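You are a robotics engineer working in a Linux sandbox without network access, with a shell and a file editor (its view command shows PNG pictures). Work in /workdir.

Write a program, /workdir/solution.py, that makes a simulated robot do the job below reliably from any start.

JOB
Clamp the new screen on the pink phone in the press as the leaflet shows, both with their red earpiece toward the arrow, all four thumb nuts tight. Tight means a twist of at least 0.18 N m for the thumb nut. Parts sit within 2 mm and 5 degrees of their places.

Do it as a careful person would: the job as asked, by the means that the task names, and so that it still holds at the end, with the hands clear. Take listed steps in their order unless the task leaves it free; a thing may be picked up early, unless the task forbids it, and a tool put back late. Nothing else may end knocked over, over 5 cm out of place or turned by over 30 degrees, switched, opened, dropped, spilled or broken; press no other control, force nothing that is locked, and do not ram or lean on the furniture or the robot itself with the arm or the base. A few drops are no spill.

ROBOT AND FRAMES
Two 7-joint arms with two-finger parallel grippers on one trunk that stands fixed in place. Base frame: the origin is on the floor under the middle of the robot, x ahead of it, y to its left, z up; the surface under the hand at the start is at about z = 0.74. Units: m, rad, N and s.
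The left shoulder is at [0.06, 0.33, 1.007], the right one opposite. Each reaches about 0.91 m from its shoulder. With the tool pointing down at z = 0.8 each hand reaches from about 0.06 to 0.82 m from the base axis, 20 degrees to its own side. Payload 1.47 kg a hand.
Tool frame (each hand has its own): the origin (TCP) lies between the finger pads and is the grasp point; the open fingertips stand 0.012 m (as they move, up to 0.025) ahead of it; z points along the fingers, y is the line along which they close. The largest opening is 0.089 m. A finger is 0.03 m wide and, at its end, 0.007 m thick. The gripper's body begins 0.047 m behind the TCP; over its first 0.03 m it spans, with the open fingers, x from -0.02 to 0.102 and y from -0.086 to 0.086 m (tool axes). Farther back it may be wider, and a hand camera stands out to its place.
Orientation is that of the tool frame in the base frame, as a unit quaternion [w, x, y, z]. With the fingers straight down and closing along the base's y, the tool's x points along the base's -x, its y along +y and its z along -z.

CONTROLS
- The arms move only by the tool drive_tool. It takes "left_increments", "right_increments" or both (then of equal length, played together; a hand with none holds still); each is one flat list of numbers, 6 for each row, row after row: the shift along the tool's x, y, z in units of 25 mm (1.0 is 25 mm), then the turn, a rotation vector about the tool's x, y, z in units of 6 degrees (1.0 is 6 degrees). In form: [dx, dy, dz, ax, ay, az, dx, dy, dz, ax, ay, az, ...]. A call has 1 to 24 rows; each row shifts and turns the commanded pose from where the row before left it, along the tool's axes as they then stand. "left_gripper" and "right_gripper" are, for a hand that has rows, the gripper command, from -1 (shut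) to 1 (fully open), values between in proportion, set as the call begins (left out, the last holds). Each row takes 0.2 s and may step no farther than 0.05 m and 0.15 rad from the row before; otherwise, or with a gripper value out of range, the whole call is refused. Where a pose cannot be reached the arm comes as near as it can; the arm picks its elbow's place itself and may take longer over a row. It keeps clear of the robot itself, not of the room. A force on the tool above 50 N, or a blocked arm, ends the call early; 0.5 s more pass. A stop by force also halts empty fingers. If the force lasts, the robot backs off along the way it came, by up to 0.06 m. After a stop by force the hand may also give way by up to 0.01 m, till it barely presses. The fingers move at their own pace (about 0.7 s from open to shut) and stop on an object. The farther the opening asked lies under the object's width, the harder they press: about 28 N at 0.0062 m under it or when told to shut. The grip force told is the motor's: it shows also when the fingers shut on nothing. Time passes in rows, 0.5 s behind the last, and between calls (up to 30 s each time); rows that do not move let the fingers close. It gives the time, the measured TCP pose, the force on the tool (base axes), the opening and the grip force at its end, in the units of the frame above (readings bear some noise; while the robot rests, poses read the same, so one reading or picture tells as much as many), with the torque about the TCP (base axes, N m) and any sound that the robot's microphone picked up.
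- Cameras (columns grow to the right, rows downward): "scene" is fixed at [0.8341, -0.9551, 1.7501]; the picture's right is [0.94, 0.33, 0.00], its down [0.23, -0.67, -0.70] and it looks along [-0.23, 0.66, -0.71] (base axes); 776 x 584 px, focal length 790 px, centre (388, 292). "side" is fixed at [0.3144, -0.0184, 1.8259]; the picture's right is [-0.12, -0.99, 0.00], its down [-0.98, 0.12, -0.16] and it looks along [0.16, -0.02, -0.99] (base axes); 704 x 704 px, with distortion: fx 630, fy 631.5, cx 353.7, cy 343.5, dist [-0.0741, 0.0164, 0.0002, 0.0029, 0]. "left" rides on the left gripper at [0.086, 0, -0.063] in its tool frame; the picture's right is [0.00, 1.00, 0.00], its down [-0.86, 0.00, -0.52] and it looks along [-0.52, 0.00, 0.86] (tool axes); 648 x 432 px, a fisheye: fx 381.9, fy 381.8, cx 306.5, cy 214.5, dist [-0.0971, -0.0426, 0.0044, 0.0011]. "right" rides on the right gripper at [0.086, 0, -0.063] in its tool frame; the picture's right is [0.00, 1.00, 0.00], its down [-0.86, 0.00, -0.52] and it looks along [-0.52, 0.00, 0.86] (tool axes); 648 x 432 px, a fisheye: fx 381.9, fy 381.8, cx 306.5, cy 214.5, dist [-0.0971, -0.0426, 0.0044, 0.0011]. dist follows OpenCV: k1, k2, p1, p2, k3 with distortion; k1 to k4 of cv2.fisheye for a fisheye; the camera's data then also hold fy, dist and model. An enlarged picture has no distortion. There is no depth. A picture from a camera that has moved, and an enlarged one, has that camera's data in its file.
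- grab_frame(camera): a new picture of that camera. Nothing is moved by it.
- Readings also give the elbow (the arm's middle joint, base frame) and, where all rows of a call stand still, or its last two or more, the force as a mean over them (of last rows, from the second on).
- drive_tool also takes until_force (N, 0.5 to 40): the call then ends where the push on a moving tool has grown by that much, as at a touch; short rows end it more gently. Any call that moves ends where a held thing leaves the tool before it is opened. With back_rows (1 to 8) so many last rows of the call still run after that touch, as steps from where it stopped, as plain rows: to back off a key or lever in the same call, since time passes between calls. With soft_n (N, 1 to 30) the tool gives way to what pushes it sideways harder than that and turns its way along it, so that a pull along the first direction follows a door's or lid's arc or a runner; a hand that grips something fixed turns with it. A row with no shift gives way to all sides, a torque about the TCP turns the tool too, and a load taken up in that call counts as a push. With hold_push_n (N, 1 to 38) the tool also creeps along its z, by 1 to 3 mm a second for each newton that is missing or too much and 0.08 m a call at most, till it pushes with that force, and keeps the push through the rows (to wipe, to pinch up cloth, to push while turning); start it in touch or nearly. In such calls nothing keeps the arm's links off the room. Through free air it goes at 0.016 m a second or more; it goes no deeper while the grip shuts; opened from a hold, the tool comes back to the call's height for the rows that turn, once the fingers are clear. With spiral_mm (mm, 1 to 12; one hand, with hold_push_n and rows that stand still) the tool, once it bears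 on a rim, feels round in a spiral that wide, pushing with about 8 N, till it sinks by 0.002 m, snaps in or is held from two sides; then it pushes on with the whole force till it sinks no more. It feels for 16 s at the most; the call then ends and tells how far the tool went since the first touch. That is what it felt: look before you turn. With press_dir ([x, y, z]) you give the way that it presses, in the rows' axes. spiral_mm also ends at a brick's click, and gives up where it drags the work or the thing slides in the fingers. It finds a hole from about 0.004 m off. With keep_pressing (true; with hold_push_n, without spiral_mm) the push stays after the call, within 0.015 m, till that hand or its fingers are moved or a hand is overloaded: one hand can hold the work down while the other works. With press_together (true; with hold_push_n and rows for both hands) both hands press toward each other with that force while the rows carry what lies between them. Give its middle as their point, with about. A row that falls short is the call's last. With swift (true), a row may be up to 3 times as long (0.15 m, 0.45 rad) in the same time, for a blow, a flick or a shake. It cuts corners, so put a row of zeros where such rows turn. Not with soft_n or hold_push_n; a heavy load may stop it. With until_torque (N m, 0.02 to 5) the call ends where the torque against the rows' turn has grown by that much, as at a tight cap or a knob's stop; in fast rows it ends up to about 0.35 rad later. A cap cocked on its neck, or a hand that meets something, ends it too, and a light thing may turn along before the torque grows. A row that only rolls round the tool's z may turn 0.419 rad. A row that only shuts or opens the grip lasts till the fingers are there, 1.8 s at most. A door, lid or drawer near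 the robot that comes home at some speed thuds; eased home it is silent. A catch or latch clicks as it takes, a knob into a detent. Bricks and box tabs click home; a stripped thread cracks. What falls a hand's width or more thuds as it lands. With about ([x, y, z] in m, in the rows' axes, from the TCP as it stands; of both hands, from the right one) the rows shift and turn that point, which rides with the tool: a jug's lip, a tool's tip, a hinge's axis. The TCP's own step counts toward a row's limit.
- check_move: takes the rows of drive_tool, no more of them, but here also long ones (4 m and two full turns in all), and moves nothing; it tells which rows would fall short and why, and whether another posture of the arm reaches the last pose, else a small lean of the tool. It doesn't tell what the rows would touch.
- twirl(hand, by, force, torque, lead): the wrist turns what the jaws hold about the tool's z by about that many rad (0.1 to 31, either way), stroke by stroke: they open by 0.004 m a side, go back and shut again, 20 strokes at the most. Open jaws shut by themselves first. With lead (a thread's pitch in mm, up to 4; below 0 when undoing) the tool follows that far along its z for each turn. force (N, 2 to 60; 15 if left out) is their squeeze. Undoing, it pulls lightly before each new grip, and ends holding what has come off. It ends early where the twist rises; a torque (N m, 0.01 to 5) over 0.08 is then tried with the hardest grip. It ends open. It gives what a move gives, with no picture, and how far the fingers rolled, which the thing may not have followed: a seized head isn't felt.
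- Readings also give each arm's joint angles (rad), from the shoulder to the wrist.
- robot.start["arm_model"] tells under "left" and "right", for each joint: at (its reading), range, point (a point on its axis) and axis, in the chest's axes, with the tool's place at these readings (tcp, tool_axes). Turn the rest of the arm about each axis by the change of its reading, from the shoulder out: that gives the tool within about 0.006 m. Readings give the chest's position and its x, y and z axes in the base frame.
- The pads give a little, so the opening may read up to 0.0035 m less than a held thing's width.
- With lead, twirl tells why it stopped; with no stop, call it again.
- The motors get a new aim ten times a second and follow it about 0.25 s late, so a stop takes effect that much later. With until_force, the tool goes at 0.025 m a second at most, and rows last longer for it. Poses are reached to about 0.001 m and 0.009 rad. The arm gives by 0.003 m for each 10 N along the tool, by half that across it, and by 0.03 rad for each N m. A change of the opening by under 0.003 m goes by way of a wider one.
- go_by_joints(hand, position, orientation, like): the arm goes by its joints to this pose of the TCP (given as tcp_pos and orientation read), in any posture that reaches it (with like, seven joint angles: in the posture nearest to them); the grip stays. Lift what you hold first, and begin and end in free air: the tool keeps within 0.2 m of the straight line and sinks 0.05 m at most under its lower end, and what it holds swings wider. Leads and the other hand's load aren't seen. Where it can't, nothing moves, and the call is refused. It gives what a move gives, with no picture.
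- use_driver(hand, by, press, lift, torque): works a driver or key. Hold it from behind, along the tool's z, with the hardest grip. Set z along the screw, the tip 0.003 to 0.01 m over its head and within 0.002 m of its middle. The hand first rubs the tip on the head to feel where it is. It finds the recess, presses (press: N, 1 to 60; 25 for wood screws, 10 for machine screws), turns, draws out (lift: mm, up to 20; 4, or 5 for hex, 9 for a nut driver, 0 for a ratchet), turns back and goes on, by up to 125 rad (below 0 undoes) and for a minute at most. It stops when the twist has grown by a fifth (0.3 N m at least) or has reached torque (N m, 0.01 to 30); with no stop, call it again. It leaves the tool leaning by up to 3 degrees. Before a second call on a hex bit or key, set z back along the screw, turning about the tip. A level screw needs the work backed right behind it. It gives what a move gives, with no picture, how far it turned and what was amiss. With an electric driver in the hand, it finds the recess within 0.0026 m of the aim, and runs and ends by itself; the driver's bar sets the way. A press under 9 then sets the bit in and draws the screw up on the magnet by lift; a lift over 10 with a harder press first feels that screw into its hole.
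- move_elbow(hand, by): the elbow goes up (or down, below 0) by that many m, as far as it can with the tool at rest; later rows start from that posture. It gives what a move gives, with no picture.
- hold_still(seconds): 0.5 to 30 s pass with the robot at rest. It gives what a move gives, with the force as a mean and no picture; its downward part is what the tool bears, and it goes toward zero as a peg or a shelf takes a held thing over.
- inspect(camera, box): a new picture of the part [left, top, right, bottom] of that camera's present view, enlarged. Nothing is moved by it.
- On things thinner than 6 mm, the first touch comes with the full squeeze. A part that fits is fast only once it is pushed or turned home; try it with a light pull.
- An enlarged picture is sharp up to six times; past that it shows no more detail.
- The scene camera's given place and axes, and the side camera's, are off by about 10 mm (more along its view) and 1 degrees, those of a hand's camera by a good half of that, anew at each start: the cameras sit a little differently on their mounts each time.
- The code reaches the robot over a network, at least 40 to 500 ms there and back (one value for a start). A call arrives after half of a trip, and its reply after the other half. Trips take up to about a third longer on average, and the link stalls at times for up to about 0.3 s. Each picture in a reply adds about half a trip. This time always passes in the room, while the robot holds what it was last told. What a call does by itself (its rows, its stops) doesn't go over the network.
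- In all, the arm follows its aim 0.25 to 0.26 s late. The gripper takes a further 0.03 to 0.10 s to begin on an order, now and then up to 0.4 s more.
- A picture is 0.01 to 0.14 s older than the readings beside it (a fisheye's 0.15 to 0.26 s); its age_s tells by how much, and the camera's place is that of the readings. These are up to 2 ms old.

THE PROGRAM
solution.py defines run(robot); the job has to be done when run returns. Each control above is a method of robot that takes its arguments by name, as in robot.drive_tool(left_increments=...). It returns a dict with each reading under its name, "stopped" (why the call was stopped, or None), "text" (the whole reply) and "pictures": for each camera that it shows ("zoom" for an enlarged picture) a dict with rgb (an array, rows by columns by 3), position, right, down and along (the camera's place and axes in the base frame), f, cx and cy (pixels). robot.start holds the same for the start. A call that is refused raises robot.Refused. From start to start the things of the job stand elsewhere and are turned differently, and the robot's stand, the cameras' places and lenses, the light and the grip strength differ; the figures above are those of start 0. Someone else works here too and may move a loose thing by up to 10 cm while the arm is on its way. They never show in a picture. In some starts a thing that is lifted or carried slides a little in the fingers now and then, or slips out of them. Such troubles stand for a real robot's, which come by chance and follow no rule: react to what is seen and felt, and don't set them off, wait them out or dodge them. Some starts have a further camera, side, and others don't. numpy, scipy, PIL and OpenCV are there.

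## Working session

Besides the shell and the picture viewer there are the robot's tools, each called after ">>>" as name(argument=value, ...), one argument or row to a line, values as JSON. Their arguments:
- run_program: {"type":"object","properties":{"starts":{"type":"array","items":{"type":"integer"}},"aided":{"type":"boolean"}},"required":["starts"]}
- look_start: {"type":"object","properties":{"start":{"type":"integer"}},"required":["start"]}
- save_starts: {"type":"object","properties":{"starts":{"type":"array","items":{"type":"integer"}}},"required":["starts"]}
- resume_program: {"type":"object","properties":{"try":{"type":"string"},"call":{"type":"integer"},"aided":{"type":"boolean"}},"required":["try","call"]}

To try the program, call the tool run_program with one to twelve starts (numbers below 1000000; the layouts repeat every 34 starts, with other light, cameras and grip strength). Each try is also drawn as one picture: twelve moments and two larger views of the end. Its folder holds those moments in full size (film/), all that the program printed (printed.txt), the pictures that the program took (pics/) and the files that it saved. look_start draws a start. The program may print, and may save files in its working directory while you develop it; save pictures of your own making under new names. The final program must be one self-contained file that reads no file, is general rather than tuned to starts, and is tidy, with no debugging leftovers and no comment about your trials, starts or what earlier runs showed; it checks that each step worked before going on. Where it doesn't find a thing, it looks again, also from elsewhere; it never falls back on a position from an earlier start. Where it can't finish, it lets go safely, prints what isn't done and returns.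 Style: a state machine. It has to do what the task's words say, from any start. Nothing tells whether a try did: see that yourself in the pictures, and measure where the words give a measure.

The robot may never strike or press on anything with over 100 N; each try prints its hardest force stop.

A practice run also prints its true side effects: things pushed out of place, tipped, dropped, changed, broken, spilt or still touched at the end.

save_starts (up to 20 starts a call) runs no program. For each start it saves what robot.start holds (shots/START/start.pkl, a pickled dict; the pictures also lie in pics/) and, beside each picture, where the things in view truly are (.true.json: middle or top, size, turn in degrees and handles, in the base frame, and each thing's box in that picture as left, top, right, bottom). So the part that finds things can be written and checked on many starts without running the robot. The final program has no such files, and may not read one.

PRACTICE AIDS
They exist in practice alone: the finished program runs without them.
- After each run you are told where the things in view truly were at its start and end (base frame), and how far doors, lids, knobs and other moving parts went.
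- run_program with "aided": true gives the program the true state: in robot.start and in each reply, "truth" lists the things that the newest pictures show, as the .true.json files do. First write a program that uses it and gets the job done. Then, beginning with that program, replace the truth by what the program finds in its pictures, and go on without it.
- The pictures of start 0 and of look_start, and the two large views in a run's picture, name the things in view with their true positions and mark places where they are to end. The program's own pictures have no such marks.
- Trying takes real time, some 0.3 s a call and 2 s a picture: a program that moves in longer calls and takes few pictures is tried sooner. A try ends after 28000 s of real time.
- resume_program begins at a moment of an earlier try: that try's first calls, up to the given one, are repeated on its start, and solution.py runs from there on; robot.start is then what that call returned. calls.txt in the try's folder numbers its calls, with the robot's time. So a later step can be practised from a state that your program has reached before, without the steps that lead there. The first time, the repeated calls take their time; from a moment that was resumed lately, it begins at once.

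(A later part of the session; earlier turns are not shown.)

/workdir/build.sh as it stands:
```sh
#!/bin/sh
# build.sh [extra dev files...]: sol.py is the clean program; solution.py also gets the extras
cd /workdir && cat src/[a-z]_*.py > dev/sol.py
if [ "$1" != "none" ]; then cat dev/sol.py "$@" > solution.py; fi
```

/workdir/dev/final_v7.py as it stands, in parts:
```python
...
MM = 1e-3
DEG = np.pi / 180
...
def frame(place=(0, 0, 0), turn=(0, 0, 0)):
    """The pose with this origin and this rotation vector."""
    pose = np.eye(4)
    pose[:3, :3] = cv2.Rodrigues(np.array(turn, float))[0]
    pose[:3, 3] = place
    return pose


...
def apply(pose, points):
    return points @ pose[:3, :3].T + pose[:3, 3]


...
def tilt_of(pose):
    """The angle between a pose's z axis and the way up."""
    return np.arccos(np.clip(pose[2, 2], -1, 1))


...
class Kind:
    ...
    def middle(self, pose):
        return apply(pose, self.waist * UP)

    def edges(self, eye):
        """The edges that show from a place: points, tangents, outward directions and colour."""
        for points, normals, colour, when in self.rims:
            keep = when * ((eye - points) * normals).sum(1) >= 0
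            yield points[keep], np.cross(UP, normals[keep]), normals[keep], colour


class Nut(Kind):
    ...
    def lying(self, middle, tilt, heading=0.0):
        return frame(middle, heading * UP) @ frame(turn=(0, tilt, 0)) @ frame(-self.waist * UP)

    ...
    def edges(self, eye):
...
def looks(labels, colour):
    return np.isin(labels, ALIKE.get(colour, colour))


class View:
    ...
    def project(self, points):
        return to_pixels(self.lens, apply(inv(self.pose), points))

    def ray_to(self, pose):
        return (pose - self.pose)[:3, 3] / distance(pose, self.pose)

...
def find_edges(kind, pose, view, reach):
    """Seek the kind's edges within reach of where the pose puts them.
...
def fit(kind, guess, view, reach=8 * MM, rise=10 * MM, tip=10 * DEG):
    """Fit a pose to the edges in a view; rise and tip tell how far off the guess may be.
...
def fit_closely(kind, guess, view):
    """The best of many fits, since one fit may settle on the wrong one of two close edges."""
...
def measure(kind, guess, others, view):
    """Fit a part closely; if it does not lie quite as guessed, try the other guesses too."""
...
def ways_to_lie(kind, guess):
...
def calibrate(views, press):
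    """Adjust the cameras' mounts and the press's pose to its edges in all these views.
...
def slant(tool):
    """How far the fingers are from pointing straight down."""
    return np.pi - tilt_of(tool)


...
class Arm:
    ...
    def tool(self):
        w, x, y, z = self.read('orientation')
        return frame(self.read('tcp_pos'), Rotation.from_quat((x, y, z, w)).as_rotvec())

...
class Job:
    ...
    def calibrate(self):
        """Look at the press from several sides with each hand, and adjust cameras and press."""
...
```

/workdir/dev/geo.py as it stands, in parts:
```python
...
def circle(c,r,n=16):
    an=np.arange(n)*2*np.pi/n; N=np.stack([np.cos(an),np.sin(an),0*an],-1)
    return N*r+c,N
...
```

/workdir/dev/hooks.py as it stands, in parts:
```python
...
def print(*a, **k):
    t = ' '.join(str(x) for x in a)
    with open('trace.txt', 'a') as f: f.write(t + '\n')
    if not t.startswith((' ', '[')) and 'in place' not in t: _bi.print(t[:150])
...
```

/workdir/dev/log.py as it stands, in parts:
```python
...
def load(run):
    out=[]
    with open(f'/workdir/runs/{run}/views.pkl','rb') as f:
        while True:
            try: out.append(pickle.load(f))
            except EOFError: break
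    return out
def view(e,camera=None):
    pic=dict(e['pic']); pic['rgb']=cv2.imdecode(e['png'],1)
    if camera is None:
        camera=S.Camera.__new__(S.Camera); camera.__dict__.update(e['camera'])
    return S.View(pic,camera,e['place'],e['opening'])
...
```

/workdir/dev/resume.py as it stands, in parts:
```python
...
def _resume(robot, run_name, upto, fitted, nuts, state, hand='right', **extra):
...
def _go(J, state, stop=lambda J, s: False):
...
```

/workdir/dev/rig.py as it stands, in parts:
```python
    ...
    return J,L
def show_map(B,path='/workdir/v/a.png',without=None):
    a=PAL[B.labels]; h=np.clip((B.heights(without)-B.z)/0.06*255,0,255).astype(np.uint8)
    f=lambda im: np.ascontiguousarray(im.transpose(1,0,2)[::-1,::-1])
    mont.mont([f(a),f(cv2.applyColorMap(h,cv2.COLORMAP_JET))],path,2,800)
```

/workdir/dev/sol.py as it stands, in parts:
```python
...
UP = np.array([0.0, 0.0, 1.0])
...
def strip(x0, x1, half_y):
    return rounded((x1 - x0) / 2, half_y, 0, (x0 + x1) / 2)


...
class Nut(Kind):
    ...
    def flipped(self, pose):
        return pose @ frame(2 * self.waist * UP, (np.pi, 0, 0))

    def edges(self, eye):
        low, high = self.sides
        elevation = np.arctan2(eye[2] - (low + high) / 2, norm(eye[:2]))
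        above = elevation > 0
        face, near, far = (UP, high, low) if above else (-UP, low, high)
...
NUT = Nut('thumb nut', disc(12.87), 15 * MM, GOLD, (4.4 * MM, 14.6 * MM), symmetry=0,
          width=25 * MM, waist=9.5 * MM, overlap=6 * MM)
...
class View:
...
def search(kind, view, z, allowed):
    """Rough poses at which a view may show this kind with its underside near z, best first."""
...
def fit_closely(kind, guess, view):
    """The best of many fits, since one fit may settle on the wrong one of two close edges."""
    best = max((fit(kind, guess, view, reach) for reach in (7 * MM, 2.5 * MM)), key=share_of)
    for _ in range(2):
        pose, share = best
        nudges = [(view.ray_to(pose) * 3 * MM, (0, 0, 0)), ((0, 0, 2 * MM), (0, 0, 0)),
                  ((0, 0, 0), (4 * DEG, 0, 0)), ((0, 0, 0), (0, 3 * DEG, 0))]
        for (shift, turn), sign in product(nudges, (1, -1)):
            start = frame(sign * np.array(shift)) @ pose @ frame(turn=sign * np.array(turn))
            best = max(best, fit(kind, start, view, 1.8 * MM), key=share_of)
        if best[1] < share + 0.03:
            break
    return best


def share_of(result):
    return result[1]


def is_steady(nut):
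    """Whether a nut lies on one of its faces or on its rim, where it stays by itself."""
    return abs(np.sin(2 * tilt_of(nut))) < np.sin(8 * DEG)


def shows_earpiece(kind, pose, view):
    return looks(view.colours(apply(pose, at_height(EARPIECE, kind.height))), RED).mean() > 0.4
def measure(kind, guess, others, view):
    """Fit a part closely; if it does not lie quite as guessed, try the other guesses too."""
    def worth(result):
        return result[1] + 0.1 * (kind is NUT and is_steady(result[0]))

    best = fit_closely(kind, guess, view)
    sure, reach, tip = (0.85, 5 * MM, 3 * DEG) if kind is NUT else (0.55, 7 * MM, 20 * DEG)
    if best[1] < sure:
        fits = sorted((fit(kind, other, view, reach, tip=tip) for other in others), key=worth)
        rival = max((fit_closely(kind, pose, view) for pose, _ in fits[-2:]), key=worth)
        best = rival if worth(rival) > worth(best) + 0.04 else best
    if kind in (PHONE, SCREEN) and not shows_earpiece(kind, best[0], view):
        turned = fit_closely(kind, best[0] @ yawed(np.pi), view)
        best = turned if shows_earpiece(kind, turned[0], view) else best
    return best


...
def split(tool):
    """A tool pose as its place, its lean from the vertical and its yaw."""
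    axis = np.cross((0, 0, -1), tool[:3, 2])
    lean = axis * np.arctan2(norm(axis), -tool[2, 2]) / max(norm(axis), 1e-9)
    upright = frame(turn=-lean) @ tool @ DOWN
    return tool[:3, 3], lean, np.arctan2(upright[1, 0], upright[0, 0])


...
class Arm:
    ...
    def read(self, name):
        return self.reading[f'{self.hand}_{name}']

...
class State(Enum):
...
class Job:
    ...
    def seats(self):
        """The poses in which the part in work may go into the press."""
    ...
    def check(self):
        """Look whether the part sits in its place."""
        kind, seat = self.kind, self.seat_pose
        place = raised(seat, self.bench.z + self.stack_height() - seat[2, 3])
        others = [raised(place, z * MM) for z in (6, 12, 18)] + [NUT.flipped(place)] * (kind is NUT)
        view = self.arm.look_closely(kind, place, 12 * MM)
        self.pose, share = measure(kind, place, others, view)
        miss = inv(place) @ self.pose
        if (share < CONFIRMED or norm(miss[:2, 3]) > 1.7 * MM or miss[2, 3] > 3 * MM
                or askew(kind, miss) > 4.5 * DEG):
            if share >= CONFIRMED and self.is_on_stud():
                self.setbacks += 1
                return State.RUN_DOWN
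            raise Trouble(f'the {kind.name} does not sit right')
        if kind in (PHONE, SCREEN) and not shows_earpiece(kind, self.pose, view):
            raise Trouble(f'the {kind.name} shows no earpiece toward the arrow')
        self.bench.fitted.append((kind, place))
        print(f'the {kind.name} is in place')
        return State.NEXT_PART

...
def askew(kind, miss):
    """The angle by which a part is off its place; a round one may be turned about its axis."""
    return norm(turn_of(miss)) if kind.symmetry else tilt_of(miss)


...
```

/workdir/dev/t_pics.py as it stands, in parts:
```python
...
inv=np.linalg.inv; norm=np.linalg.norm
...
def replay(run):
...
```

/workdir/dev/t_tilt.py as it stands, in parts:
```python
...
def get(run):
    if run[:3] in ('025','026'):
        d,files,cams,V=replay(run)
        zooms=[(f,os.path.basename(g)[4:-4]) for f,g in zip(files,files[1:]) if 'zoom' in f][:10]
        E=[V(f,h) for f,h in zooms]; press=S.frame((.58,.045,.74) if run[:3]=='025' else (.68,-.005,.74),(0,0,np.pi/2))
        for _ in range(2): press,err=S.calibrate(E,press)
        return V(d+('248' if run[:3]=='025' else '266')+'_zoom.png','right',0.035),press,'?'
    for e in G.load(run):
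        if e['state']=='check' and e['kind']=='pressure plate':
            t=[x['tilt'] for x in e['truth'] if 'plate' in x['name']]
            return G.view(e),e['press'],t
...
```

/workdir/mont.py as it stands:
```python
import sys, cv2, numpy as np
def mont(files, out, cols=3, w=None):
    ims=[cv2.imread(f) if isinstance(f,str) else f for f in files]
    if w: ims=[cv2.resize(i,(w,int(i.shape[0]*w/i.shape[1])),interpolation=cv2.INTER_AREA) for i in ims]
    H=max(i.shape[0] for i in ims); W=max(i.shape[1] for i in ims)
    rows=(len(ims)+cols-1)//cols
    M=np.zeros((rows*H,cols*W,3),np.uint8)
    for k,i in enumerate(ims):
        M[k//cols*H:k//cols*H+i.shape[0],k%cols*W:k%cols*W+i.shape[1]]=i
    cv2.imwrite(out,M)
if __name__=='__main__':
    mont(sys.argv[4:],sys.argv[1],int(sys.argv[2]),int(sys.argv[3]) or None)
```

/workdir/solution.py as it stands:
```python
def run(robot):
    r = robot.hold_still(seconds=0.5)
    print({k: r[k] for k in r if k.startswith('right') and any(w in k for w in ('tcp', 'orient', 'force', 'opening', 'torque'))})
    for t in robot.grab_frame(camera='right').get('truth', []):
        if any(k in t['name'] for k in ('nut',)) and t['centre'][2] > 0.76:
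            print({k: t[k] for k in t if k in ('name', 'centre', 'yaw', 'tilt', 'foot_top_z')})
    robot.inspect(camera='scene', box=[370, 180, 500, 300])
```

```bash
cd /workdir; cp dev/final_v7.py solution.py; cat > dev/t_mirror.py <<'EOF'
from t_pics import *
import pickle
d,files,cams,V=replay('026_start30')
zooms=[(f,os.path.basename(g)[4:-4]) for f,g in zip(files,files[1:]) if 'zoom' in f][:10]
E=[V(f,h) for f,h in zooms]; press=S.frame((.68,.045,.74),(0,0,np.pi/2))
for _ in range(2): press,err=S.calibrate(E,press)
print(press[:3,3],err)
N=S.NUT
def show(n,r,v):
    p=r[0]; ray=v.ray_to(p)
    print(f'  {n} mid {(N.middle(p)*1000).round(1)} axis {p[:3,2].round(2)} tilt {np.degrees(S.tilt_of(p)):.0f} off-ray {np.degrees(np.arccos(-ray@p[:3,2])):.0f} share {r[1]:.2f}')
def mirrored(p,v):
    ray=v.ray_to(p); m=N.middle(p); return S.frame(m)@S.frame(turn=ray*np.pi)@S.frame(-m)@p
ims=[]
for n,op in (('518',.0889),('523',.034),('531',.0241),('535',.0241),('539',.0241)):
    v=V(d+n+'_zoom.png','right',op); print(n,'tool',v.tool[:3,3].round(4),'slant',np.degrees(S.slant(v.tool)).round(0),'x',v.tool[:3,0].round(2))
    if n in('518','523'):
        g=np.argwhere(S.looks(v.labels,S.GOLD)).mean(0)[::-1]; r=v.pose[:3,:3]@np.r_[(g-(v.lens['cx'],v.lens['cy']))/v.lens['f'],1]; mid=v.pose[:3,3]+r*(0.753-v.pose[2,3])/r[2]
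    else: mid=S.apply(v.tool,np.array([0,0,0.02]))
    guess=N.lying(mid,0)
    fits=sorted((S.fit(N,o,v,5*MM,tip=3*DEG) for o in S.ways_to_lie(N,guess)),key=S.share_of)[::-1]
    for r in fits[:4]: show('rough',r,v)
    b=S.measure(N,guess,S.ways_to_lie(N,guess),v); show('measure',b,v)
    m=S.fit_closely(N,mirrored(b[0],v),v); show('mirror',m,v)
    for pose,_ in (b,m):
        im=cv2.imread(d+n+'_zoom.png')
        for loc,_,_,col in N.edges(S.apply(inv(pose),v.pose[:3,3])):
            for p in v.project(S.apply(pose,loc)): cv2.circle(im,tuple(int(x) for x in (p+.5)),2,(0,0,255),-1)
        for p in S.find_edges(N,pose,v,0.8*MM)[1]: cv2.circle(im,tuple(int(x) for x in (p+.5)),3,(255,255,0),1)
        ims.append(im)
    ims.append(cv2.applyColorMap(v.labels*25,cv2.COLORMAP_JET))
import mont; mont.mont(ims,'/workdir/v/a.png',3,380)
EOF
cd dev; python3 t_mirror.py
```

```text
[0.68 0.05 0.74] 0.00015245223571276435
518 tool [ 0.41 -0.06  0.83] slant 31.0 x [ 0.02  0.86 -0.52]
  rough mid [ 408.5 -115.3  751.4] axis [-0.03  1.    0.  ] tilt 90 off-ray 27 share 0.88
  rough mid [ 408.4 -115.3  751.5] axis [0.   1.   0.02] tilt 89 off-ray 27 share 0.87
  rough mid [ 408.2 -113.3  752.6] axis [-0.65  0.63  0.43] tilt 64 off-ray 37 share 0.61
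  rough mid [ 408.6 -114.1  752.3] axis [0.05 0.51 0.86] tilt 31 off-ray 29 share 0.60
  measure mid [ 408.5 -115.5  751.3] axis [-0.02  1.    0.02] tilt 89 off-ray 26 share 0.90
  mirror mid [ 408.5 -114.7  751.9] axis [0.07 0.54 0.84] tilt 33 off-ray 27 share 0.63
523 tool [ 0.41 -0.1   0.79] slant 20.0 x [ 0.14  0.93 -0.35]
  rough mid [ 407.8 -114.4  751.8] axis [-0.03  1.    0.  ] tilt 90 off-ray 30 share 0.82
  rough mid [ 407.8 -114.5  751.8] axis [0.03 1.   0.02] tilt 89 off-ray 29 share 0.79
  rough mid [ 408.  -114.3  751.9] axis [0.61 0.63 0.48] tilt 61 off-ray 30 share 0.64
  rough mid [ 408.1 -110.8  754.1] axis [-0.64  0.6   0.48] tilt 61 off-ray 45 share 0.56
  measure mid [ 407.7 -114.6  751.7] axis [-0.    1.    0.01] tilt 89 off-ray 29 share 0.82
  mirror mid [ 407.9 -113.7  752.7] axis [0.1  0.39 0.92] tilt 24 off-ray 34 share 0.53
531 tool [ 0.41 -0.09  0.81] slant 20.0 x [ 0.15  0.93 -0.35]
  rough mid [ 408.8 -101.7  792.3] axis [ 0.17  0.99 -0.  ] tilt 90 off-ray 22 share 0.70
  rough mid [ 409.  -101.2  792.5] axis [0.55 0.62 0.56] tilt 56 off-ray 29 share 0.55
  rough mid [ 408.9 -100.1  793.3] axis [0.02 0.53 0.85] tilt 32 off-ray 32 share 0.54
  rough mid [409.3 -99.3 793.6] axis [0.29 0.44 0.85] tilt 32 off-ray 36 share 0.53
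  measure mid [ 408.8 -102.1  792.1] axis [ 0.16  0.99 -0.  ] tilt 90 off-ray 22 share 0.73
  mirror mid [ 408.6 -101.2  792.6] axis [-0.    0.64  0.77] tilt 40 off-ray 26 share 0.57
535 tool [ 0.72 -0.01  0.83] slant 13.0 x [0.84 0.5  0.22]
  rough mid [722.8  -5.4 810.8] axis [0.68 0.5  0.53] tilt 58 off-ray 23 share 0.66
  rough mid [740.2   2.9 836.4] axis [ 0.48 -0.88 -0.05] tilt 93 off-ray 88 share 0.55
  rough mid [723.9  -5.1 812.6] axis [ 0.36 -0.3   0.89] tilt 28 off-ray 32 share 0.55
  rough mid [724.9  -4.9 813.5] axis [0.36 0.36 0.86] tilt 31 off-ray 8 share 0.53
  measure mid [722.7  -5.6 810.5] axis [0.73 0.42 0.55] tilt 57 off-ray 22 share 0.81
  mirror mid [723.1  -5.7 811.1] axis [0.13 0.02 0.99] tilt 8 off-ray 25 share 0.57
539 tool [ 0.72 -0.01  0.82] slant 19.0 x [ 0.91 -0.23  0.33]
  rough mid [725.6  -4.6 802.8] axis [ 0.84 -0.06  0.53] tilt 58 off-ray 30 share 0.64
  rough mid [726.1  -5.7 804.8] axis [0.49 0.02 0.87] tilt 30 off-ray 7 share 0.57
  rough mid [722.9  -3.9 793.9] axis [ 0.34 -0.35  0.87] tilt 29 off-ray 14 share 0.57
  rough mid [734.   -7.8 817.7] axis [-0.48 -0.87 -0.06] tilt 93 off-ray 94 share 0.54
  measure mid [725.   -4.8 802.1] axis [ 0.74 -0.2   0.64] tilt 50 off-ray 22 share 0.82
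  mirror mid [724.9  -4.9 802. ] axis [0.01 0.01 1.  ] tilt 1 off-ray 24 share 0.55
```

View /workdir/v/a.png

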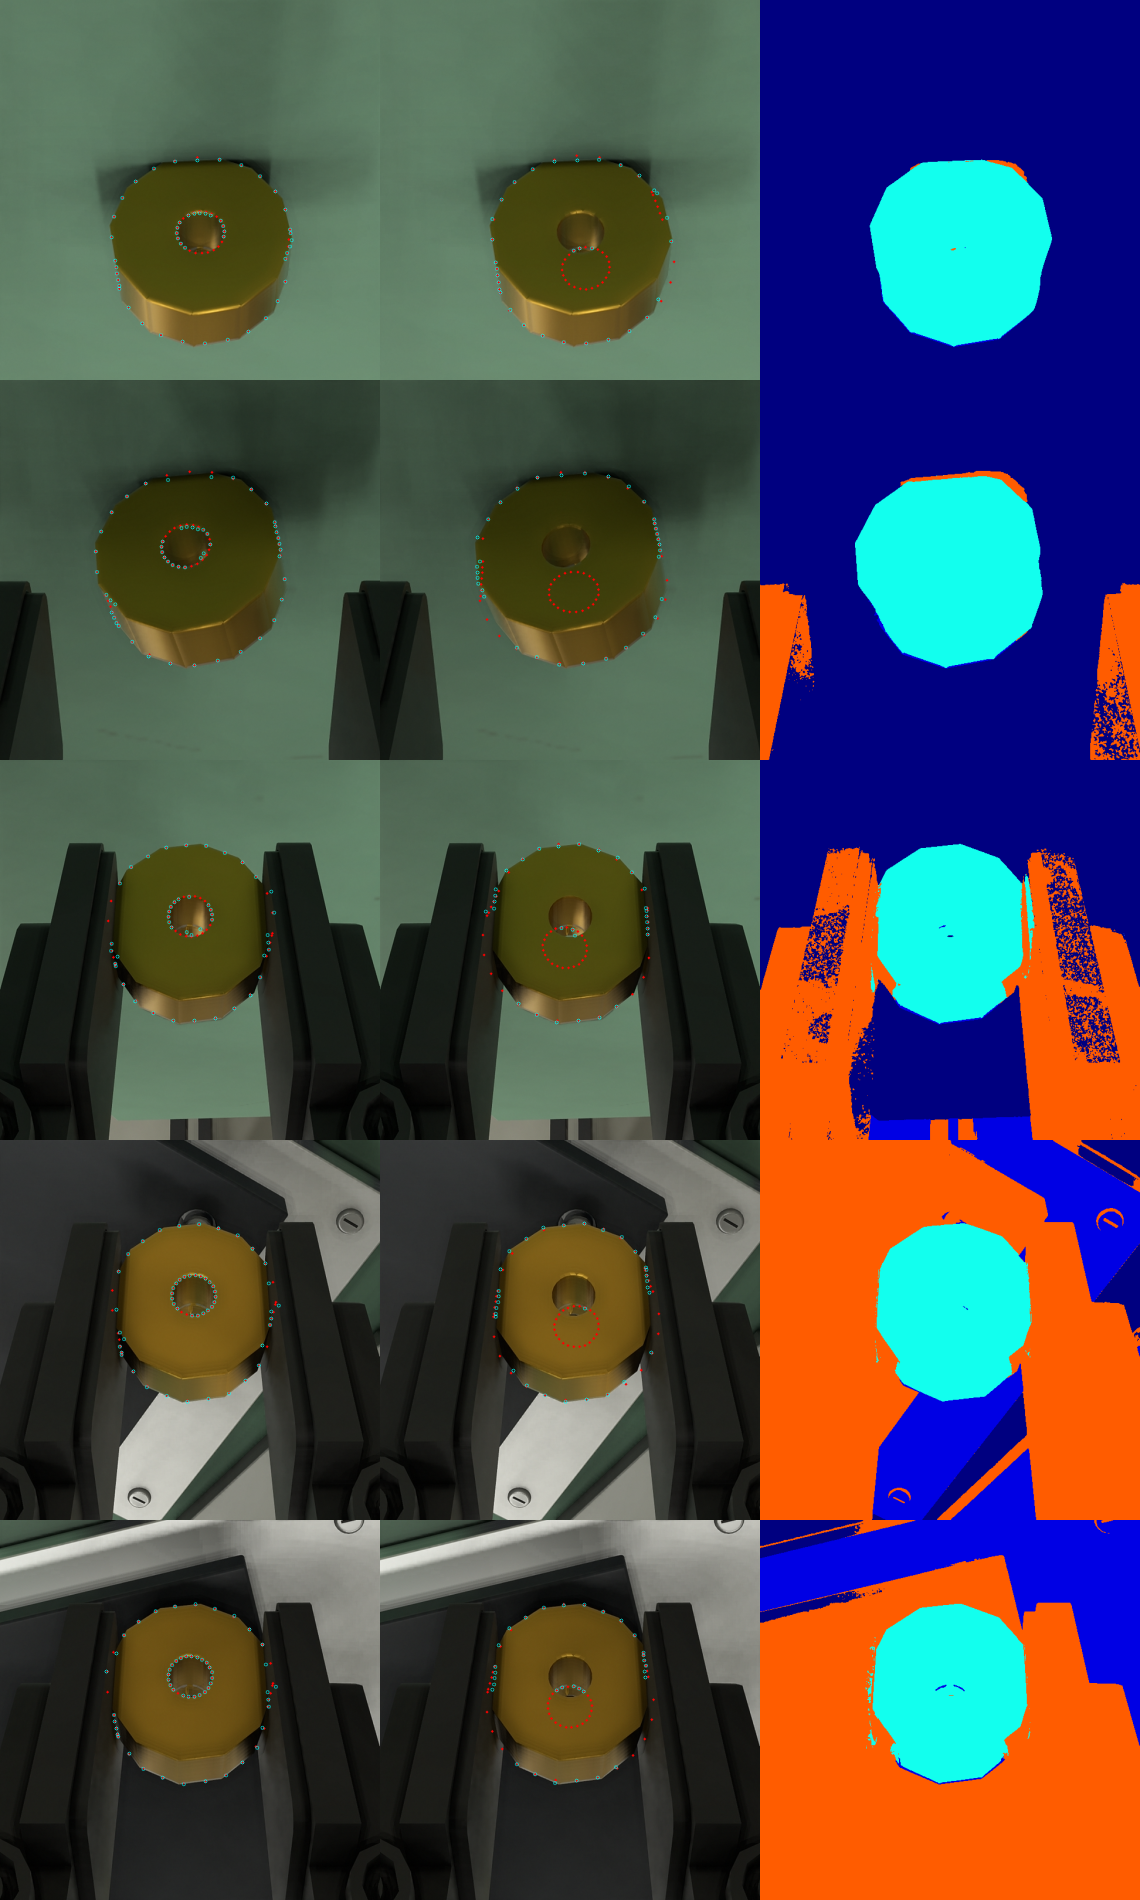

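```bash
cd /workdir; diff -r src src_v7 && python3 - <<'EOF'
import re
def sub(path, old, new):
    s=open(path).read(); assert s.count(old)==1,(path,old,s.count(old)); open(path,'w').write(s.replace(old,new))
A='src/a_sight.py'; E='src/e_job.py'
sub(A,'''        return pose @ frame(2 * self.waist * UP, (np.pi, 0, 0))
''','''        return pose @ frame(2 * self.waist * UP, (np.pi, 0, 0))

    def mirrored(self, pose, ray):
        """The pose that leans the other way from a line of sight, and has much the same outline."""
        return frame(self.middle(pose), np.pi * ray) @ frame(-self.middle(pose)) @ pose
''')
sub(A,'''    best = max((fit(kind, guess, view, reach) for reach in (7 * MM, 2.5 * MM)), key=share_of)
''','''    best = prefer(*(fit(kind, guess, view, reach) for reach in (2.5 * MM, 7 * MM)))
''')
sub(A,'''    return result[1]


def is_steady''','''    return result[1]


def prefer(likely, rival, worth=share_of):
    """The likelier of two fits, unless its rival is clearly better."""
    return rival if worth(rival) > worth(likely) + 0.04 else likely


def is_steady''')
sub(A,'''        rival = max((fit_closely(kind, pose, view) for pose, _ in fits[-2:]), key=worth)
        best = rival if worth(rival) > worth(best) + 0.04 else best
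''','''        rival = max((fit_closely(kind, pose, view) for pose, _ in fits[-2:]), key=worth)
        best = prefer(best, rival, worth)
    if kind is NUT and best[1] < sure:
        mirrored = NUT.mirrored(best[0], view.ray_to(best[0]))
        best = prefer(best, fit_closely(kind, mirrored, view), worth)
''')
sub(E,'''        """Look whether the part sits in its place."""
        kind, seat = self.kind, self.seat_pose
''','''        """Look whether the part sits level in its place: the plate may hang on two studs."""
        kind, seat = self.kind, self.seat_pose
        rise, angle = (3 * MM, 4.5 * DEG) if kind is NUT else (2 * MM, 2.2 * DEG)
''')
sub(E,'''norm(miss[:2, 3]) > 1.7 * MM or miss[2, 3] > 3 * MM
                or askew(kind, miss) > 4.5 * DEG):''','''norm(miss[:2, 3]) > 1.7 * MM or miss[2, 3] > rise
                or askew(kind, miss) > angle):''')
EOF
./build.sh none; diff dev/final_v7.py dev/sol.py; awk 'length>100' dev/sol.py
cat > dev/t_mirror2.py <<'EOF'
from t_pics import *
import log as G, re
from multiprocessing import Pool
N=S.NUT
def one(run):
    L=G.load(run); out=[]; kind=None
    for l in open(f'/workdir/runs/{run}/trace.txt'):
        m=re.search(r'measure #(\d+) .* t([\d.]+) share ([\d.]+).*truth y\S+ t(\d+)',l)
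        if not m: continue
        n=int(m.group(1)); e=L[n]; sh=float(m.group(3))
        if e['kind']!='thumb nut' or not 0.3<sh<0.85 or n+1>=len(L) or L[n+1]['pose'] is None: continue
        v=G.view(e); b=S.fit_closely(N,L[n+1]['pose'],v)
        r=S.fit_closely(N,N.mirrored(b[0],v.ray_to(b[0])),v)
        w=lambda x:x[1]+0.1*S.is_steady(x[0]); t=lambda x:np.degrees(S.tilt_of(x[0]))
        out.append((w(r)-w(b),f"{run} #{n} {e['state']} true {m.group(4)} logged {m.group(2)}/{sh} refit {t(b):.0f}/{b[1]:.2f} mirror {t(r):.0f}/{r[1]:.2f}"))
    return out
if __name__=='__main__':
    runs=[f.split('/')[-2] for f in sorted(glob.glob('/workdir/runs/0*/views.pkl')) if int(f.split('/')[-2][:3]) in (18,19,20,24)]
    with Pool(2) as p: R=sum(p.map(one,runs,1),[])
    R.sort(reverse=True); print(len(R),np.percentile([r[0] for r in R],[50,90,99]))
    for r in R[:25]: print(f'{r[0]:.2f}',r[1])
EOF
cd dev; OMP_NUM_THREADS=1 timeout 560 python3 t_mirror2.py
```

```text
169a170,173
>     def mirrored(self, pose, ray):
>         """The pose that leans the other way from a line of sight, and has much the same outline."""
>         return frame(self.middle(pose), np.pi * ray) @ frame(-self.middle(pose)) @ pose
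> 
489c493
<     best = max((fit(kind, guess, view, reach) for reach in (7 * MM, 2.5 * MM)), key=share_of)
---
>     best = prefer(*(fit(kind, guess, view, reach) for reach in (2.5 * MM, 7 * MM)))
505a510,514
> def prefer(likely, rival, worth=share_of):
>     """The likelier of two fits, unless its rival is clearly better."""
>     return rival if worth(rival) > worth(likely) + 0.04 else likely
> 
> 
525c534,537
<         best = rival if worth(rival) > worth(best) + 0.04 else best
---
>         best = prefer(best, rival, worth)
>     if kind is NUT and best[1] < sure:
>         mirrored = NUT.mirrored(best[0], view.ray_to(best[0]))
>         best = prefer(best, fit_closely(kind, mirrored, view), worth)
1607c1619
<         """Look whether the part sits in its place."""
---
>         """Look whether the part sits level in its place: the plate may hang on two studs."""
1608a1621
>         rise, angle = (3 * MM, 4.5 * DEG) if kind is NUT else (2 * MM, 2.2 * DEG)
1614,1615c1627,1628
<         if (share < CONFIRMED or norm(miss[:2, 3]) > 1.7 * MM or miss[2, 3] > 3 * MM
<                 or askew(kind, miss) > 4.5 * DEG):
---
>         if (share < CONFIRMED or norm(miss[:2, 3]) > 1.7 * MM or miss[2, 3] > rise
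>                 or askew(kind, miss) > angle):
381 [-0.23 -0.07  0.05]
0.10 019_start9 #132 approach true 0 logged 176.2/0.6 refit 176/0.00 mirror 2/0.00
0.10 019_start40 #126 carry true 3 logged 19.7/0.79 refit 10/0.00 mirror 87/0.00
0.10 018_start14 #82 carry true 180 logged 174.0/0.66 refit 101/0.00 mirror 93/0.00
0.06 019_start42 #82 carry true 28 logged 31.5/0.66 refit 32/0.67 mirror 91/0.63
0.05 019_start42 #74 seat true 1 logged 15.0/0.76 refit 23/0.68 mirror 10/0.74
0.02 019_start40 #125 seat true 3 logged 17.9/0.78 refit 20/0.76 mirror 16/0.78
0.01 024_start76 #76 approach true 28 logged 26.1/0.84 refit 29/0.84 mirror 34/0.86
0.00 019_start42 #71 seat true 1 logged 12.7/0.74 refit 22/0.66 mirror 22/0.66
0.00 024_start103 #67 carry true 5 logged 3.5/0.84 refit 3/0.84 mirror 3/0.84
0.00 020_start34 #84 carry true 180 logged 176.9/0.76 refit 98/0.00 mirror 120/0.00
0.00 019_start9 #74 approach true 0 logged 38.6/0.72 refit 39/0.00 mirror 141/0.00
0.00 019_start9 #137 approach true 0 logged 38.6/0.68 refit 39/0.00 mirror 141/0.00
0.00 019_start9 #125 approach true 0 logged 135.2/0.37 refit 0/0.00 mirror 93/0.00
0.00 019_start9 #122 approach true 0 logged 147.0/0.55 refit 17/0.00 mirror 103/0.00
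0.00 019_start9 #116 approach true 0 logged 177.4/0.78 refit 180/0.00 mirror 2/0.00
0.00 019_start9 #114 approach true 0 logged 154.7/0.74 refit 155/0.00 mirror 25/0.00
0.00 019_start9 #111 approach true 0 logged 97.1/0.51 refit 29/0.00 mirror 38/0.00
0.00 019_start9 #109 approach true 0 logged 28.6/0.82 refit 29/0.00 mirror 85/0.00
0.00 019_start9 #101 approach true 0 logged 12.3/0.75 refit 12/0.00 mirror 118/0.00
0.00 019_start40 #73 carry true 180 logged 178.8/0.84 refit 101/0.00 mirror 101/0.00
0.00 019_start40 #110 carry true 37 logged 47.7/0.74 refit 5/0.00 mirror 122/0.00
0.00 019_start35 #65 carry true 7 logged 21.4/0.66 refit 7/0.00 mirror 102/0.00
0.00 018_start7 #146 carry true 90 logged 90.4/0.84 refit 32/0.00 mirror 78/0.00
0.00 018_start7 #142 carry true 180 logged 176.3/0.75 refit 99/0.00 mirror 149/0.00
0.00 018_start7 #116 carry true 179 logged 175.1/0.7 refit 100/0.00 mirror 144/0.00
```

```bash
cd /workdir; sed -i 's/best = prefer(best, fit_closely(kind, mirrored, view), worth)/best = prefer(best, fit_closely(kind, mirrored, view))/' src/a_sight.py; ./build.sh none; cat dev/cases.py; for r in 024_start84 019_start10 018_start46; do grep -A4 'CHECK pressure plate' runs/$r/trace.txt | cut -c1-200; done
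```

```text
def run(robot):
    t = robot.start['clock']; near = lambda x: abs(t - x) < 1.0
    if near(224.3):
        J = _resume(robot, '020_start81', 40, 2, 0, None, 'left'); _go(J, State.FIND, lambda J, s: len(J.bench.fitted) >= 3)
    else: print('unknown moment', t)
[c242 420s/351s] CHECK pressure plate right
   measure #57 [679.83  94.46 777.32] y90.5 t3.5 share 0.56 1s err [-0.13  0.41  0.29] truth y90.0 t3 
the pressure plate is in place
   miss [-0.65  0.29  1.36] y0.3 t3.5
[c244 422s/352s] NEXT_PART pressure plate right
[c225 530s/413s] CHECK pressure plate right
   measure #57 [580.68 145.69 777.04] y-89.9 t3.3 share 0.57 2s err [-0.3  -0.3   0.01] truth y90.0 t3 
the pressure plate is in place
   miss [-0.79  0.76  1.09] y0.0 t3.3
[c227 534s/414s] NEXT_PART pressure plate right
[c229 521s/357s] CHECK pressure plate left
   measure #62 [629.85  93.92 777.28] y90.3 t3.7 share 0.61 1s err [0.95 0.   0.24] truth y-90.0 t3 
the pressure plate is in place
   miss [-0.49  0.36  1.44] y0.2 t3.7
[c231 524s/358s] NEXT_PART pressure plate left
```

```bash
cd /workdir; cat > dev/cases.py <<'EOF'

def run(robot):
    t = robot.start['clock']; near = lambda x: abs(t - x) < 1.5
    for when, name, upto, hand in ((351, '024_start84', 56, 'right'), (413, '019_start10', 56, 'right'), (357, '018_start46', 61, 'left')):
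        if near(when):
            J = _resume(robot, name, upto, 4, 0, None, hand); J.seat_pose = J.seats()[0]
            _go(J, State.CHECK, lambda J, s: len(J.bench.fitted) >= 5)
            print([(x['name'], x['centre'], x['tilt']) for x in robot.grab_frame(camera='scene')['truth'] if 'plate' in x['name'] or 'foam' in x['name']].__repr__().strip('['))
            return
    print('unknown moment', t)
EOF
./build.sh dev/hooks.py dev/resume.py dev/cases.py
```

```text
(no output)
```

>>> resume_program(
  try="024_start84",
  call=242,
  aided=true,
)

```text
start 84: the program ran to its end; ended at 408 s after 38 calls; force stops 0; side effects: none; picture: runs/044_start84/film.png
truly, at the start (base frame, m): green silicone pad middle [0.623, 0.351, 0.755], turned -78.0 degrees; open pink phone middle [0.713, 0.372, 0.757], turned -72.0 degrees; new screen middle [0.534, 0.329, 0.754], turned -78.0 degrees; yellow foam pad middle [0.544, -0.126, 0.757], turned -77.0 degrees; pressure plate middle [0.698, -0.093, 0.77], turned 100.0 degrees; thumb nut middle [0.652, -0.384, 0.747], turned -41.0 degrees; thumb nut middle [0.738, -0.356, 0.747], turned -11.0 degrees; thumb nut middle [0.808, 0.101, 0.747], turned 4.0 degrees; thumb nut middle [0.613, -0.164, 0.753], turned 12.0 degrees; long parts board middle [0.623, 0.351, 0.746], turned -76.0 degrees; leaflet middle [0.952, 0.138, 0.873], turned -88.0 degrees; square parts board middle [0.635, -0.151, 0.746], turned -80.0 degrees
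truly, at the end (base frame, m): green silicone pad middle [0.68, 0.095, 0.754], turned -90.0 degrees; open pink phone middle [0.68, 0.095, 0.761], turned -90.0 degrees; new screen middle [0.679, 0.095, 0.766], turned -90.0 degrees; yellow foam pad middle [0.68, 0.095, 0.772], turned -90.0 degrees; pressure plate middle [0.68, 0.095, 0.793], turned 90.0 degrees; thumb nut middle [0.652, -0.384, 0.747], turned -41.0 degrees; thumb nut middle [0.738, -0.356, 0.747], turned -11.0 degrees; thumb nut middle [0.808, 0.101, 0.747], turned 4.0 degrees; thumb nut middle [0.613, -0.164, 0.753], turned 12.0 degrees; leaflet middle [0.952, 0.138, 0.873], turned -88.0 degrees; square parts board middle [0.635, -0.151, 0.746], turned -80.0 degrees; long parts board middle [0.623, 0.351, 0.746], turned -76.0 degrees
CHECK: the pressure plate does not sit right
real 223s calls 37
('yellow foam pad', [0.68, 0.095, 0.772], 0), ('pressure plate', [0.68, 0.095, 0.793], 0)]
```

>>> resume_program(
  try="019_start10",
  call=225,
  aided=true,
)

```text
start 10: the program ran to its end; ended at 482 s after 42 calls; force stops 0; side effects: none; picture: runs/045_start10/film.png
truly, at the start (base frame, m): green silicone pad middle [0.551, 0.354, 0.755], turned -93.0 degrees; open pink phone middle [0.643, 0.352, 0.757], turned -87.0 degrees; new screen middle [0.459, 0.356, 0.754], turned -93.0 degrees; yellow foam pad middle [0.498, -0.136, 0.757], turned -85.0 degrees; pressure plate middle [0.616, -0.055, 0.766], turned -5.0 degrees; thumb nut middle [0.527, -0.252, 0.753], turned 145.0 degrees; thumb nut middle [0.41, 0.134, 0.747], turned -106.0 degrees; thumb nut middle [0.689, 0.119, 0.747], turned -28.0 degrees; thumb nut middle [0.779, -0.097, 0.747], turned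 82.0 degrees; long parts board middle [0.551, 0.354, 0.746], turned -91.0 degrees; square parts board middle [0.585, -0.171, 0.746], turned -87.0 degrees
truly, at the end (base frame, m): green silicone pad middle [0.58, 0.145, 0.754], turned 90.0 degrees; open pink phone middle [0.58, 0.145, 0.761], turned -90.0 degrees; new screen middle [0.58, 0.144, 0.766], turned -90.0 degrees; yellow foam pad middle [0.581, 0.145, 0.772], turned -90.0 degrees; pressure plate middle [0.58, 0.144, 0.793], turned 90.0 degrees; thumb nut middle [0.527, -0.252, 0.753], turned 145.0 degrees; thumb nut middle [0.41, 0.134, 0.747], turned -106.0 degrees; thumb nut middle [0.689, 0.119, 0.747], turned -28.0 degrees; thumb nut middle [0.779, -0.097, 0.747], turned 82.0 degrees; long parts board middle [0.551, 0.354, 0.746], turned -91.0 degrees; leaflet middle [0.868, 0.227, 0.873], turned -90.0 degrees; square parts board middle [0.585, -0.171, 0.746], turned -87.0 degrees
CHECK: the pressure plate does not sit right
real 266s calls 41
('yellow foam pad', [0.581, 0.145, 0.772], 0), ('pressure plate', [0.58, 0.144, 0.793], 0)]
```

>>> resume_program(
  try="018_start46",
  call=229,
  aided=true,
)

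```text
start 46: the program ran to its end; ended at 464 s after 81 calls; force stops 0; side effects: none; picture: runs/046_start46/film.png
truly, at the start (base frame, m): green silicone pad middle [0.523, 0.354, 0.755], turned -90.0 degrees; open pink phone middle [0.615, 0.357, 0.757], turned -85.0 degrees; new screen middle [0.431, 0.352, 0.754], turned -90.0 degrees; yellow foam pad middle [0.555, -0.165, 0.757], turned -94.0 degrees; pressure plate middle [0.523, -0.366, 0.761], turned 5.0 degrees; thumb nut middle [0.66, -0.287, 0.753], turned -78.0 degrees; thumb nut middle [0.542, 0.079, 0.747], turned -142.0 degrees; thumb nut middle [0.522, -0.003, 0.747], turned 81.0 degrees; thumb nut middle [0.651, -0.044, 0.747], turned -86.0 degrees; long parts board middle [0.523, 0.354, 0.746], turned -88.0 degrees; leaflet middle [0.83, 0.217, 0.873], turned -90.0 degrees; square parts board middle [0.635, -0.214, 0.746], turned -96.0 degrees
truly, at the end (base frame, m): green silicone pad middle [0.63, 0.095, 0.754], turned 90.0 degrees; open pink phone middle [0.63, 0.095, 0.761], turned -90.0 degrees; new screen middle [0.63, 0.095, 0.766], turned -90.0 degrees; yellow foam pad middle [0.63, 0.095, 0.772], turned -90.0 degrees; pressure plate middle [0.629, 0.096, 0.793], turned -90.0 degrees; thumb nut middle [0.66, -0.287, 0.753], turned -78.0 degrees; thumb nut middle [0.542, 0.079, 0.747], turned -142.0 degrees; thumb nut middle [0.522, -0.003, 0.747], turned 81.0 degrees; thumb nut middle [0.651, -0.044, 0.747], turned -86.0 degrees; leaflet middle [0.83, 0.217, 0.873], turned -90.0 degrees; long parts board middle [0.523, 0.354, 0.746], turned -88.0 degrees; square parts board middle [0.635, -0.214, 0.746], turned -96.0 degrees
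CHECK: the pressure plate does not sit right
CHECK: the pressure plate does not sit right
real 363s calls 80
('yellow foam pad', [0.63, 0.095, 0.772], 0), ('pressure plate', [0.629, 0.096, 0.793], 0)]
```

```bash
cd /workdir; for d in $(ls -d runs/* | tail -3); do echo == $d; grep -v 'settle\|call ' $d/trace.txt | cut -c1-190; done
```

```text
== runs/044_start84
[c0 175s/351s] CHECK pressure plate right
   measure #57 [679.74  94.33 777.18] y90.5 t3.5 share 0.56 1s err [-0.22  0.26  0.14] truth y90.0 t3 
CHECK: the pressure plate does not sit right
[c2 179s/355s] RECOVER pressure plate right
[c4 181s/357s] FIND pressure plate right
   found [679.82  94.61 776.89] y90.4 t3.6
[c4 182s/357s] APPROACH pressure plate right
   measure #60 [680.26  94.65 777.38] y90.4 t3.9 share 0.62 4s err [0.41 0.59 0.35] truth y90.0 t3 
   grasp left [682.36  94.82 822.37] y-19.6 t178.7 lean -1 hold [ 0.   -0.   19.05] lean 3 stretch 0.596
[c10 195s/370s] GRASP pressure plate left
      shut w 0.0256 F [-0.1, -0.4, 0.0] T [-0.01, -0.05, -0.02]
   tool [682.4  95.7 847.5] y-19.7 t178.7 w 0.0256 j [0.25, 0.822, 0.168, 1.19, -0.115, 1.154, 0.068]
[c20 204s/388s] CARRY pressure plate left
   measure #62 [680.72  95.62 801.61] y90.4 t2.9 share 0.74 1s err [ 0.58 -0.4  -0.42] truth y90.0 t3 hold [ 0.05  0.06 19.63] lean 2
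[c22 207s/389s] SEAT pressure plate left
   measure #63 [680.06  95.52 802.25] y90.4 t0.3 share 0.76 1s err [ 0.14 -0.44  0.25] truth y90.0 t0 hold [ 0.09  0.08 19.66] lean 2
   measure #64 [680.38  94.9  793.15] y89.9 t0.4 share 0.75 1s err [ 0.3  -0.17  0.15] truth y90.0 t0 hold [ 0.07  0.08 19.66] lean 2
   lower gap 1.6 [681.04  95.27 777.56] y90.1 t0.6 tool [680.1  95.9 823.2] y-20.1 t177.6 j [0.25, 0.789, 0.161, 1.332, -0.133, 0.991, 0.08]
   tool [676.8  95.8 884.1] y-20.1 t177.9 w 0.0348 j [0.255, 0.714, 0.164, 1.278, -0.126, 1.124, 0.079]
[c35 220s/405s] CHECK pressure plate left
   measure #65 [679.45  95.42 775.46] y90.3 t0.3 share 0.63 2s err [-0.6   0.35 -0.54] truth y90.0 t0 
the pressure plate is in place
   miss [ 0.3   0.66 -0.5 ] y0.1 t0.3
real 223s calls 37
('yellow foam pad', [0.68, 0.095, 0.772], 0), ('pressure plate', [0.68, 0.095, 0.793], 0)]
== runs/045_start10
[c0 210s/413s] CHECK pressure plate right
   measure #57 [580.69 145.9  777.12] y90.1 t3.3 share 0.57 1s err [-0.29 -0.09  0.09] truth y90.0 t3 
CHECK: the pressure plate does not sit right
[c2 214s/416s] RECOVER pressure plate right
[c4 216s/419s] FIND pressure plate right
   found [580.22 146.16 783.02] y90.0 t4.4
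[c4 216s/419s] APPROACH pressure plate right
   measure #60 [580.39 145.88 777.56] y90.2 t3.4 share 0.68 1s err [-0.63 -0.12  0.53] truth y90.0 t3 
   grasp left [577.69 145.9  822.52] y-19.8 t176.6 lean 3 hold [-0.   -0.   19.05] lean -0 stretch 0.463
[c11 230s/436s] GRASP pressure plate left
      shut w 0.0256 F [0.0, 0.8, 0.6] T [-0.05, 0.06, 0.0]
   tool [577.2 145.4 851. ] y-20.0 t176.5 w 0.0256 j [-0.379, 0.497, 0.808, 1.92, -0.496, 0.864, 0.333]
[c22 241s/456s] CARRY pressure plate left
   measure #62 [580.29 145.34 804.79] y90.2 t3.3 share 0.76 1s err [ 0.3   0.35 -0.24] truth y90.0 t3 hold [ 0.38 -0.14 20.02] lean 0
[c24 244s/457s] SEAT pressure plate left
   measure #63 [579.32 145.74 801.77] y90.2 t0.5 share 0.77 1s err [ 0.36  0.59 -0.23] truth y90.0 t1 hold [ 0.4  -0.11 19.93] lean 0
   measure #64 [580.06 144.83 793.2 ] y90.2 t0.5 share 0.75 1s err [ 0.2  -0.15 -0.8 ] truth y90.0 t0 hold [ 0.42 -0.08 19.89] lean 0
   lower gap -0.5 [580.16 144.06 775.41] y90.1 t0.3 tool [579.9 144.3 821.3] y-20.0 t179.6 j [-0.346, 0.604, 0.785, 1.855, -0.529, 0.906, 0.34]
   tool [579.9 146.  880.3] y-20.0 t179.6 w 0.035 j [-0.386, 0.504, 0.843, 1.813, -0.431, 1.021, 0.278]
[c39 263s/479s] CHECK pressure plate left
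   measure #65 [579.87 144.28 775.37] y90.2 t0.1 share 0.64 1s err [-0.16  0.31 -0.63] truth y90.0 t0 
the pressure plate is in place
   miss [-0.61  0.05 -0.58] y0.1 t0.1
real 266s calls 41
('yellow foam pad', [0.581, 0.145, 0.772], 0), ('pressure plate', [0.58, 0.144, 0.793], 0)]
== runs/046_start46
[c0 257s/357s] CHECK pressure plate left
   measure #62 [629.76  93.73 777.4 ] y90.3 t3.7 share 0.61 1s err [ 0.87 -0.2   0.37] truth y-90.0 t3 
CHECK: the pressure plate does not sit right
[c2 261s/361s] RECOVER pressure plate left
[c4 263s/363s] FIND pressure plate left
   found [632.3   94.21 778.23] y91.0 t5.8
[c4 264s/363s] APPROACH pressure plate left
   measure #65 [629.34  93.83 777.24] y90.4 t3.4 share 0.65 2s err [ 0.35 -0.1   0.21] truth y-90.0 t3 
   grasp left [632.    94.02 822.2 ] y-19.7 t176.6 lean -3 hold [ 0.   -0.   19.05] lean 0 stretch 0.560
[c9 272s/369s] GRASP pressure plate left
      shut w 0.0257 F [0.2, 0.1, 0.4] T [0.03, -0.02, -0.02]
   tool [633.1  94.  850.4] y-19.6 t176.8 w 0.0257 j [0.672, 0.698, -0.398, 1.429, 0.307, 1.122, -0.133]
[c16 281s/382s] CARRY pressure plate left
   measure #67 [630.66  94.21 804.2 ] y90.3 t3.2 share 0.73 1s err [-0.41  0.34  0.17] truth y-90.0 t3 hold [-0.16 -0.28 19.77] lean 0
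[c18 283s/383s] SEAT pressure plate left
   measure #68 [630.33  94.47 801.77] y89.9 t0.1 share 0.74 1s err [-0.65  0.51 -0.23] truth y-90.0 t0 hold [-0.14 -0.29 19.83] lean 0
   measure #69 [630.07  93.94 792.76] y90.4 t0.5 share 0.72 1s err [-0.    0.06 -0.24] truth y-90.0 t0 hold [-0.17 -0.28 19.84] lean 0
   lower gap 1.7 [631.04  94.38 777.56] y90.4 t0.1 tool [631.   94.2 823.4] y-19.6 t179.7 j [0.717, 0.691, -0.419, 1.548, 0.325, 0.967, -0.143]
   tool [630.5  94.2 882.9] y-19.6 t179.6 w 0.0346 j [0.721, 0.611, -0.435, 1.494, 0.281, 1.093, -0.115]
[c32 297s/400s] CHECK pressure plate left
   measure #70 [630.21  93.96 777.2 ] y90.3 t3.6 share 0.61 1s err [0.28 0.07 0.17] truth y-90.0 t3 
CHECK: the pressure plate does not sit right
[c34 299s/401s] RECOVER pressure plate left
[c36 301s/403s] FIND pressure plate left
   found [632.92  94.33 778.09] y90.6 t5.8
[c36 302s/403s] APPROACH pressure plate left
   measure #73 [629.53  93.67 777.3 ] y90.3 t3.4 share 0.66 4s err [-0.48 -0.24  0.27] truth y-90.0 t3 
   grasp left [632.15  93.91 822.27] y-19.8 t176.6 lean -3 hold [-0.    0.   19.05] lean 0 stretch 0.560
[c41 312s/409s] GRASP pressure plate left
      shut w 0.0256 F [0.1, 0.4, 0.1] T [0.0, 0.0, -0.01]
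   tool [633.   94.6 850.5] y-19.7 t176.6 w 0.0256 j [0.665, 0.7, -0.391, 1.426, 0.302, 1.129, -0.131]
[c48 321s/424s] CARRY pressure plate left
   measure #75 [630.51  94.38 805.22] y90.2 t3.1 share 0.73 1s err [-0.57  0.49 -0.81] truth y-90.0 t3 hold [-0.08 -0.3  19.05] lean -0
[c50 324s/425s] SEAT pressure plate left
   measure #76 [630.64  94.25 801.42] y90.3 t0.7 share 0.74 1s err [-0.43  0.44 -0.58] truth y-90.0 t0 hold [-0.08 -0.29 19.08] lean -0
   measure #77 [630.29  93.63 793.05] y90.3 t0.7 share 0.73 1s err [ 0.21 -0.18  0.05] truth y-90.0 t0 hold [-0.04 -0.27 19.05] lean -0
   measure #78 [629.91  93.82 792.84] y90.1 t0.2 share 0.73 1s err [-0.1  -0.11 -0.16] truth y-90.0 t0 hold [-0.05 -0.25 19.06] lean -0
   lower gap 3.8 [630.47  94.51 779.64] y90.1 t0.4 tool [630.2  94.4 824.7] y-19.9 t179.7 j [0.717, 0.688, -0.421, 1.548, 0.323, 0.97, -0.148]
   measure #79 [630.63  94.18 779.52] y90.0 t0.2 share 0.64 1s err [-0.37  0.24 -0.48] truth y-90.0 t0 hold [ 0.12 -0.16 19.18] lean 1
   measure #80 [629.28  95.74 776.06] y90.1 t0.8 share 0.60 1s err [ 0.12 -0.1   0.06] truth y-90.0 t0 hold [ 0.03 -0.32 19.04] lean -0
   tool [627.9  97.1 880.4] y-19.7 t179.3 w 0.0349 j [0.712, 0.599, -0.424, 1.52, 0.278, 1.075, -0.12]
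[c78 361s/462s] CHECK pressure plate left
   measure #81 [628.99  95.47 775.55] y90.2 t0.5 share 0.62 1s err [-0.11 -0.43 -0.45] truth y-90.0 t0 
the pressure plate is in place
   miss [ 1.07  1.22 -0.29] y0.0 t0.5
real 363s calls 80
('yellow foam pad', [0.63, 0.095, 0.772], 0), ('pressure plate', [0.629, 0.096, 0.793], 0)]
```

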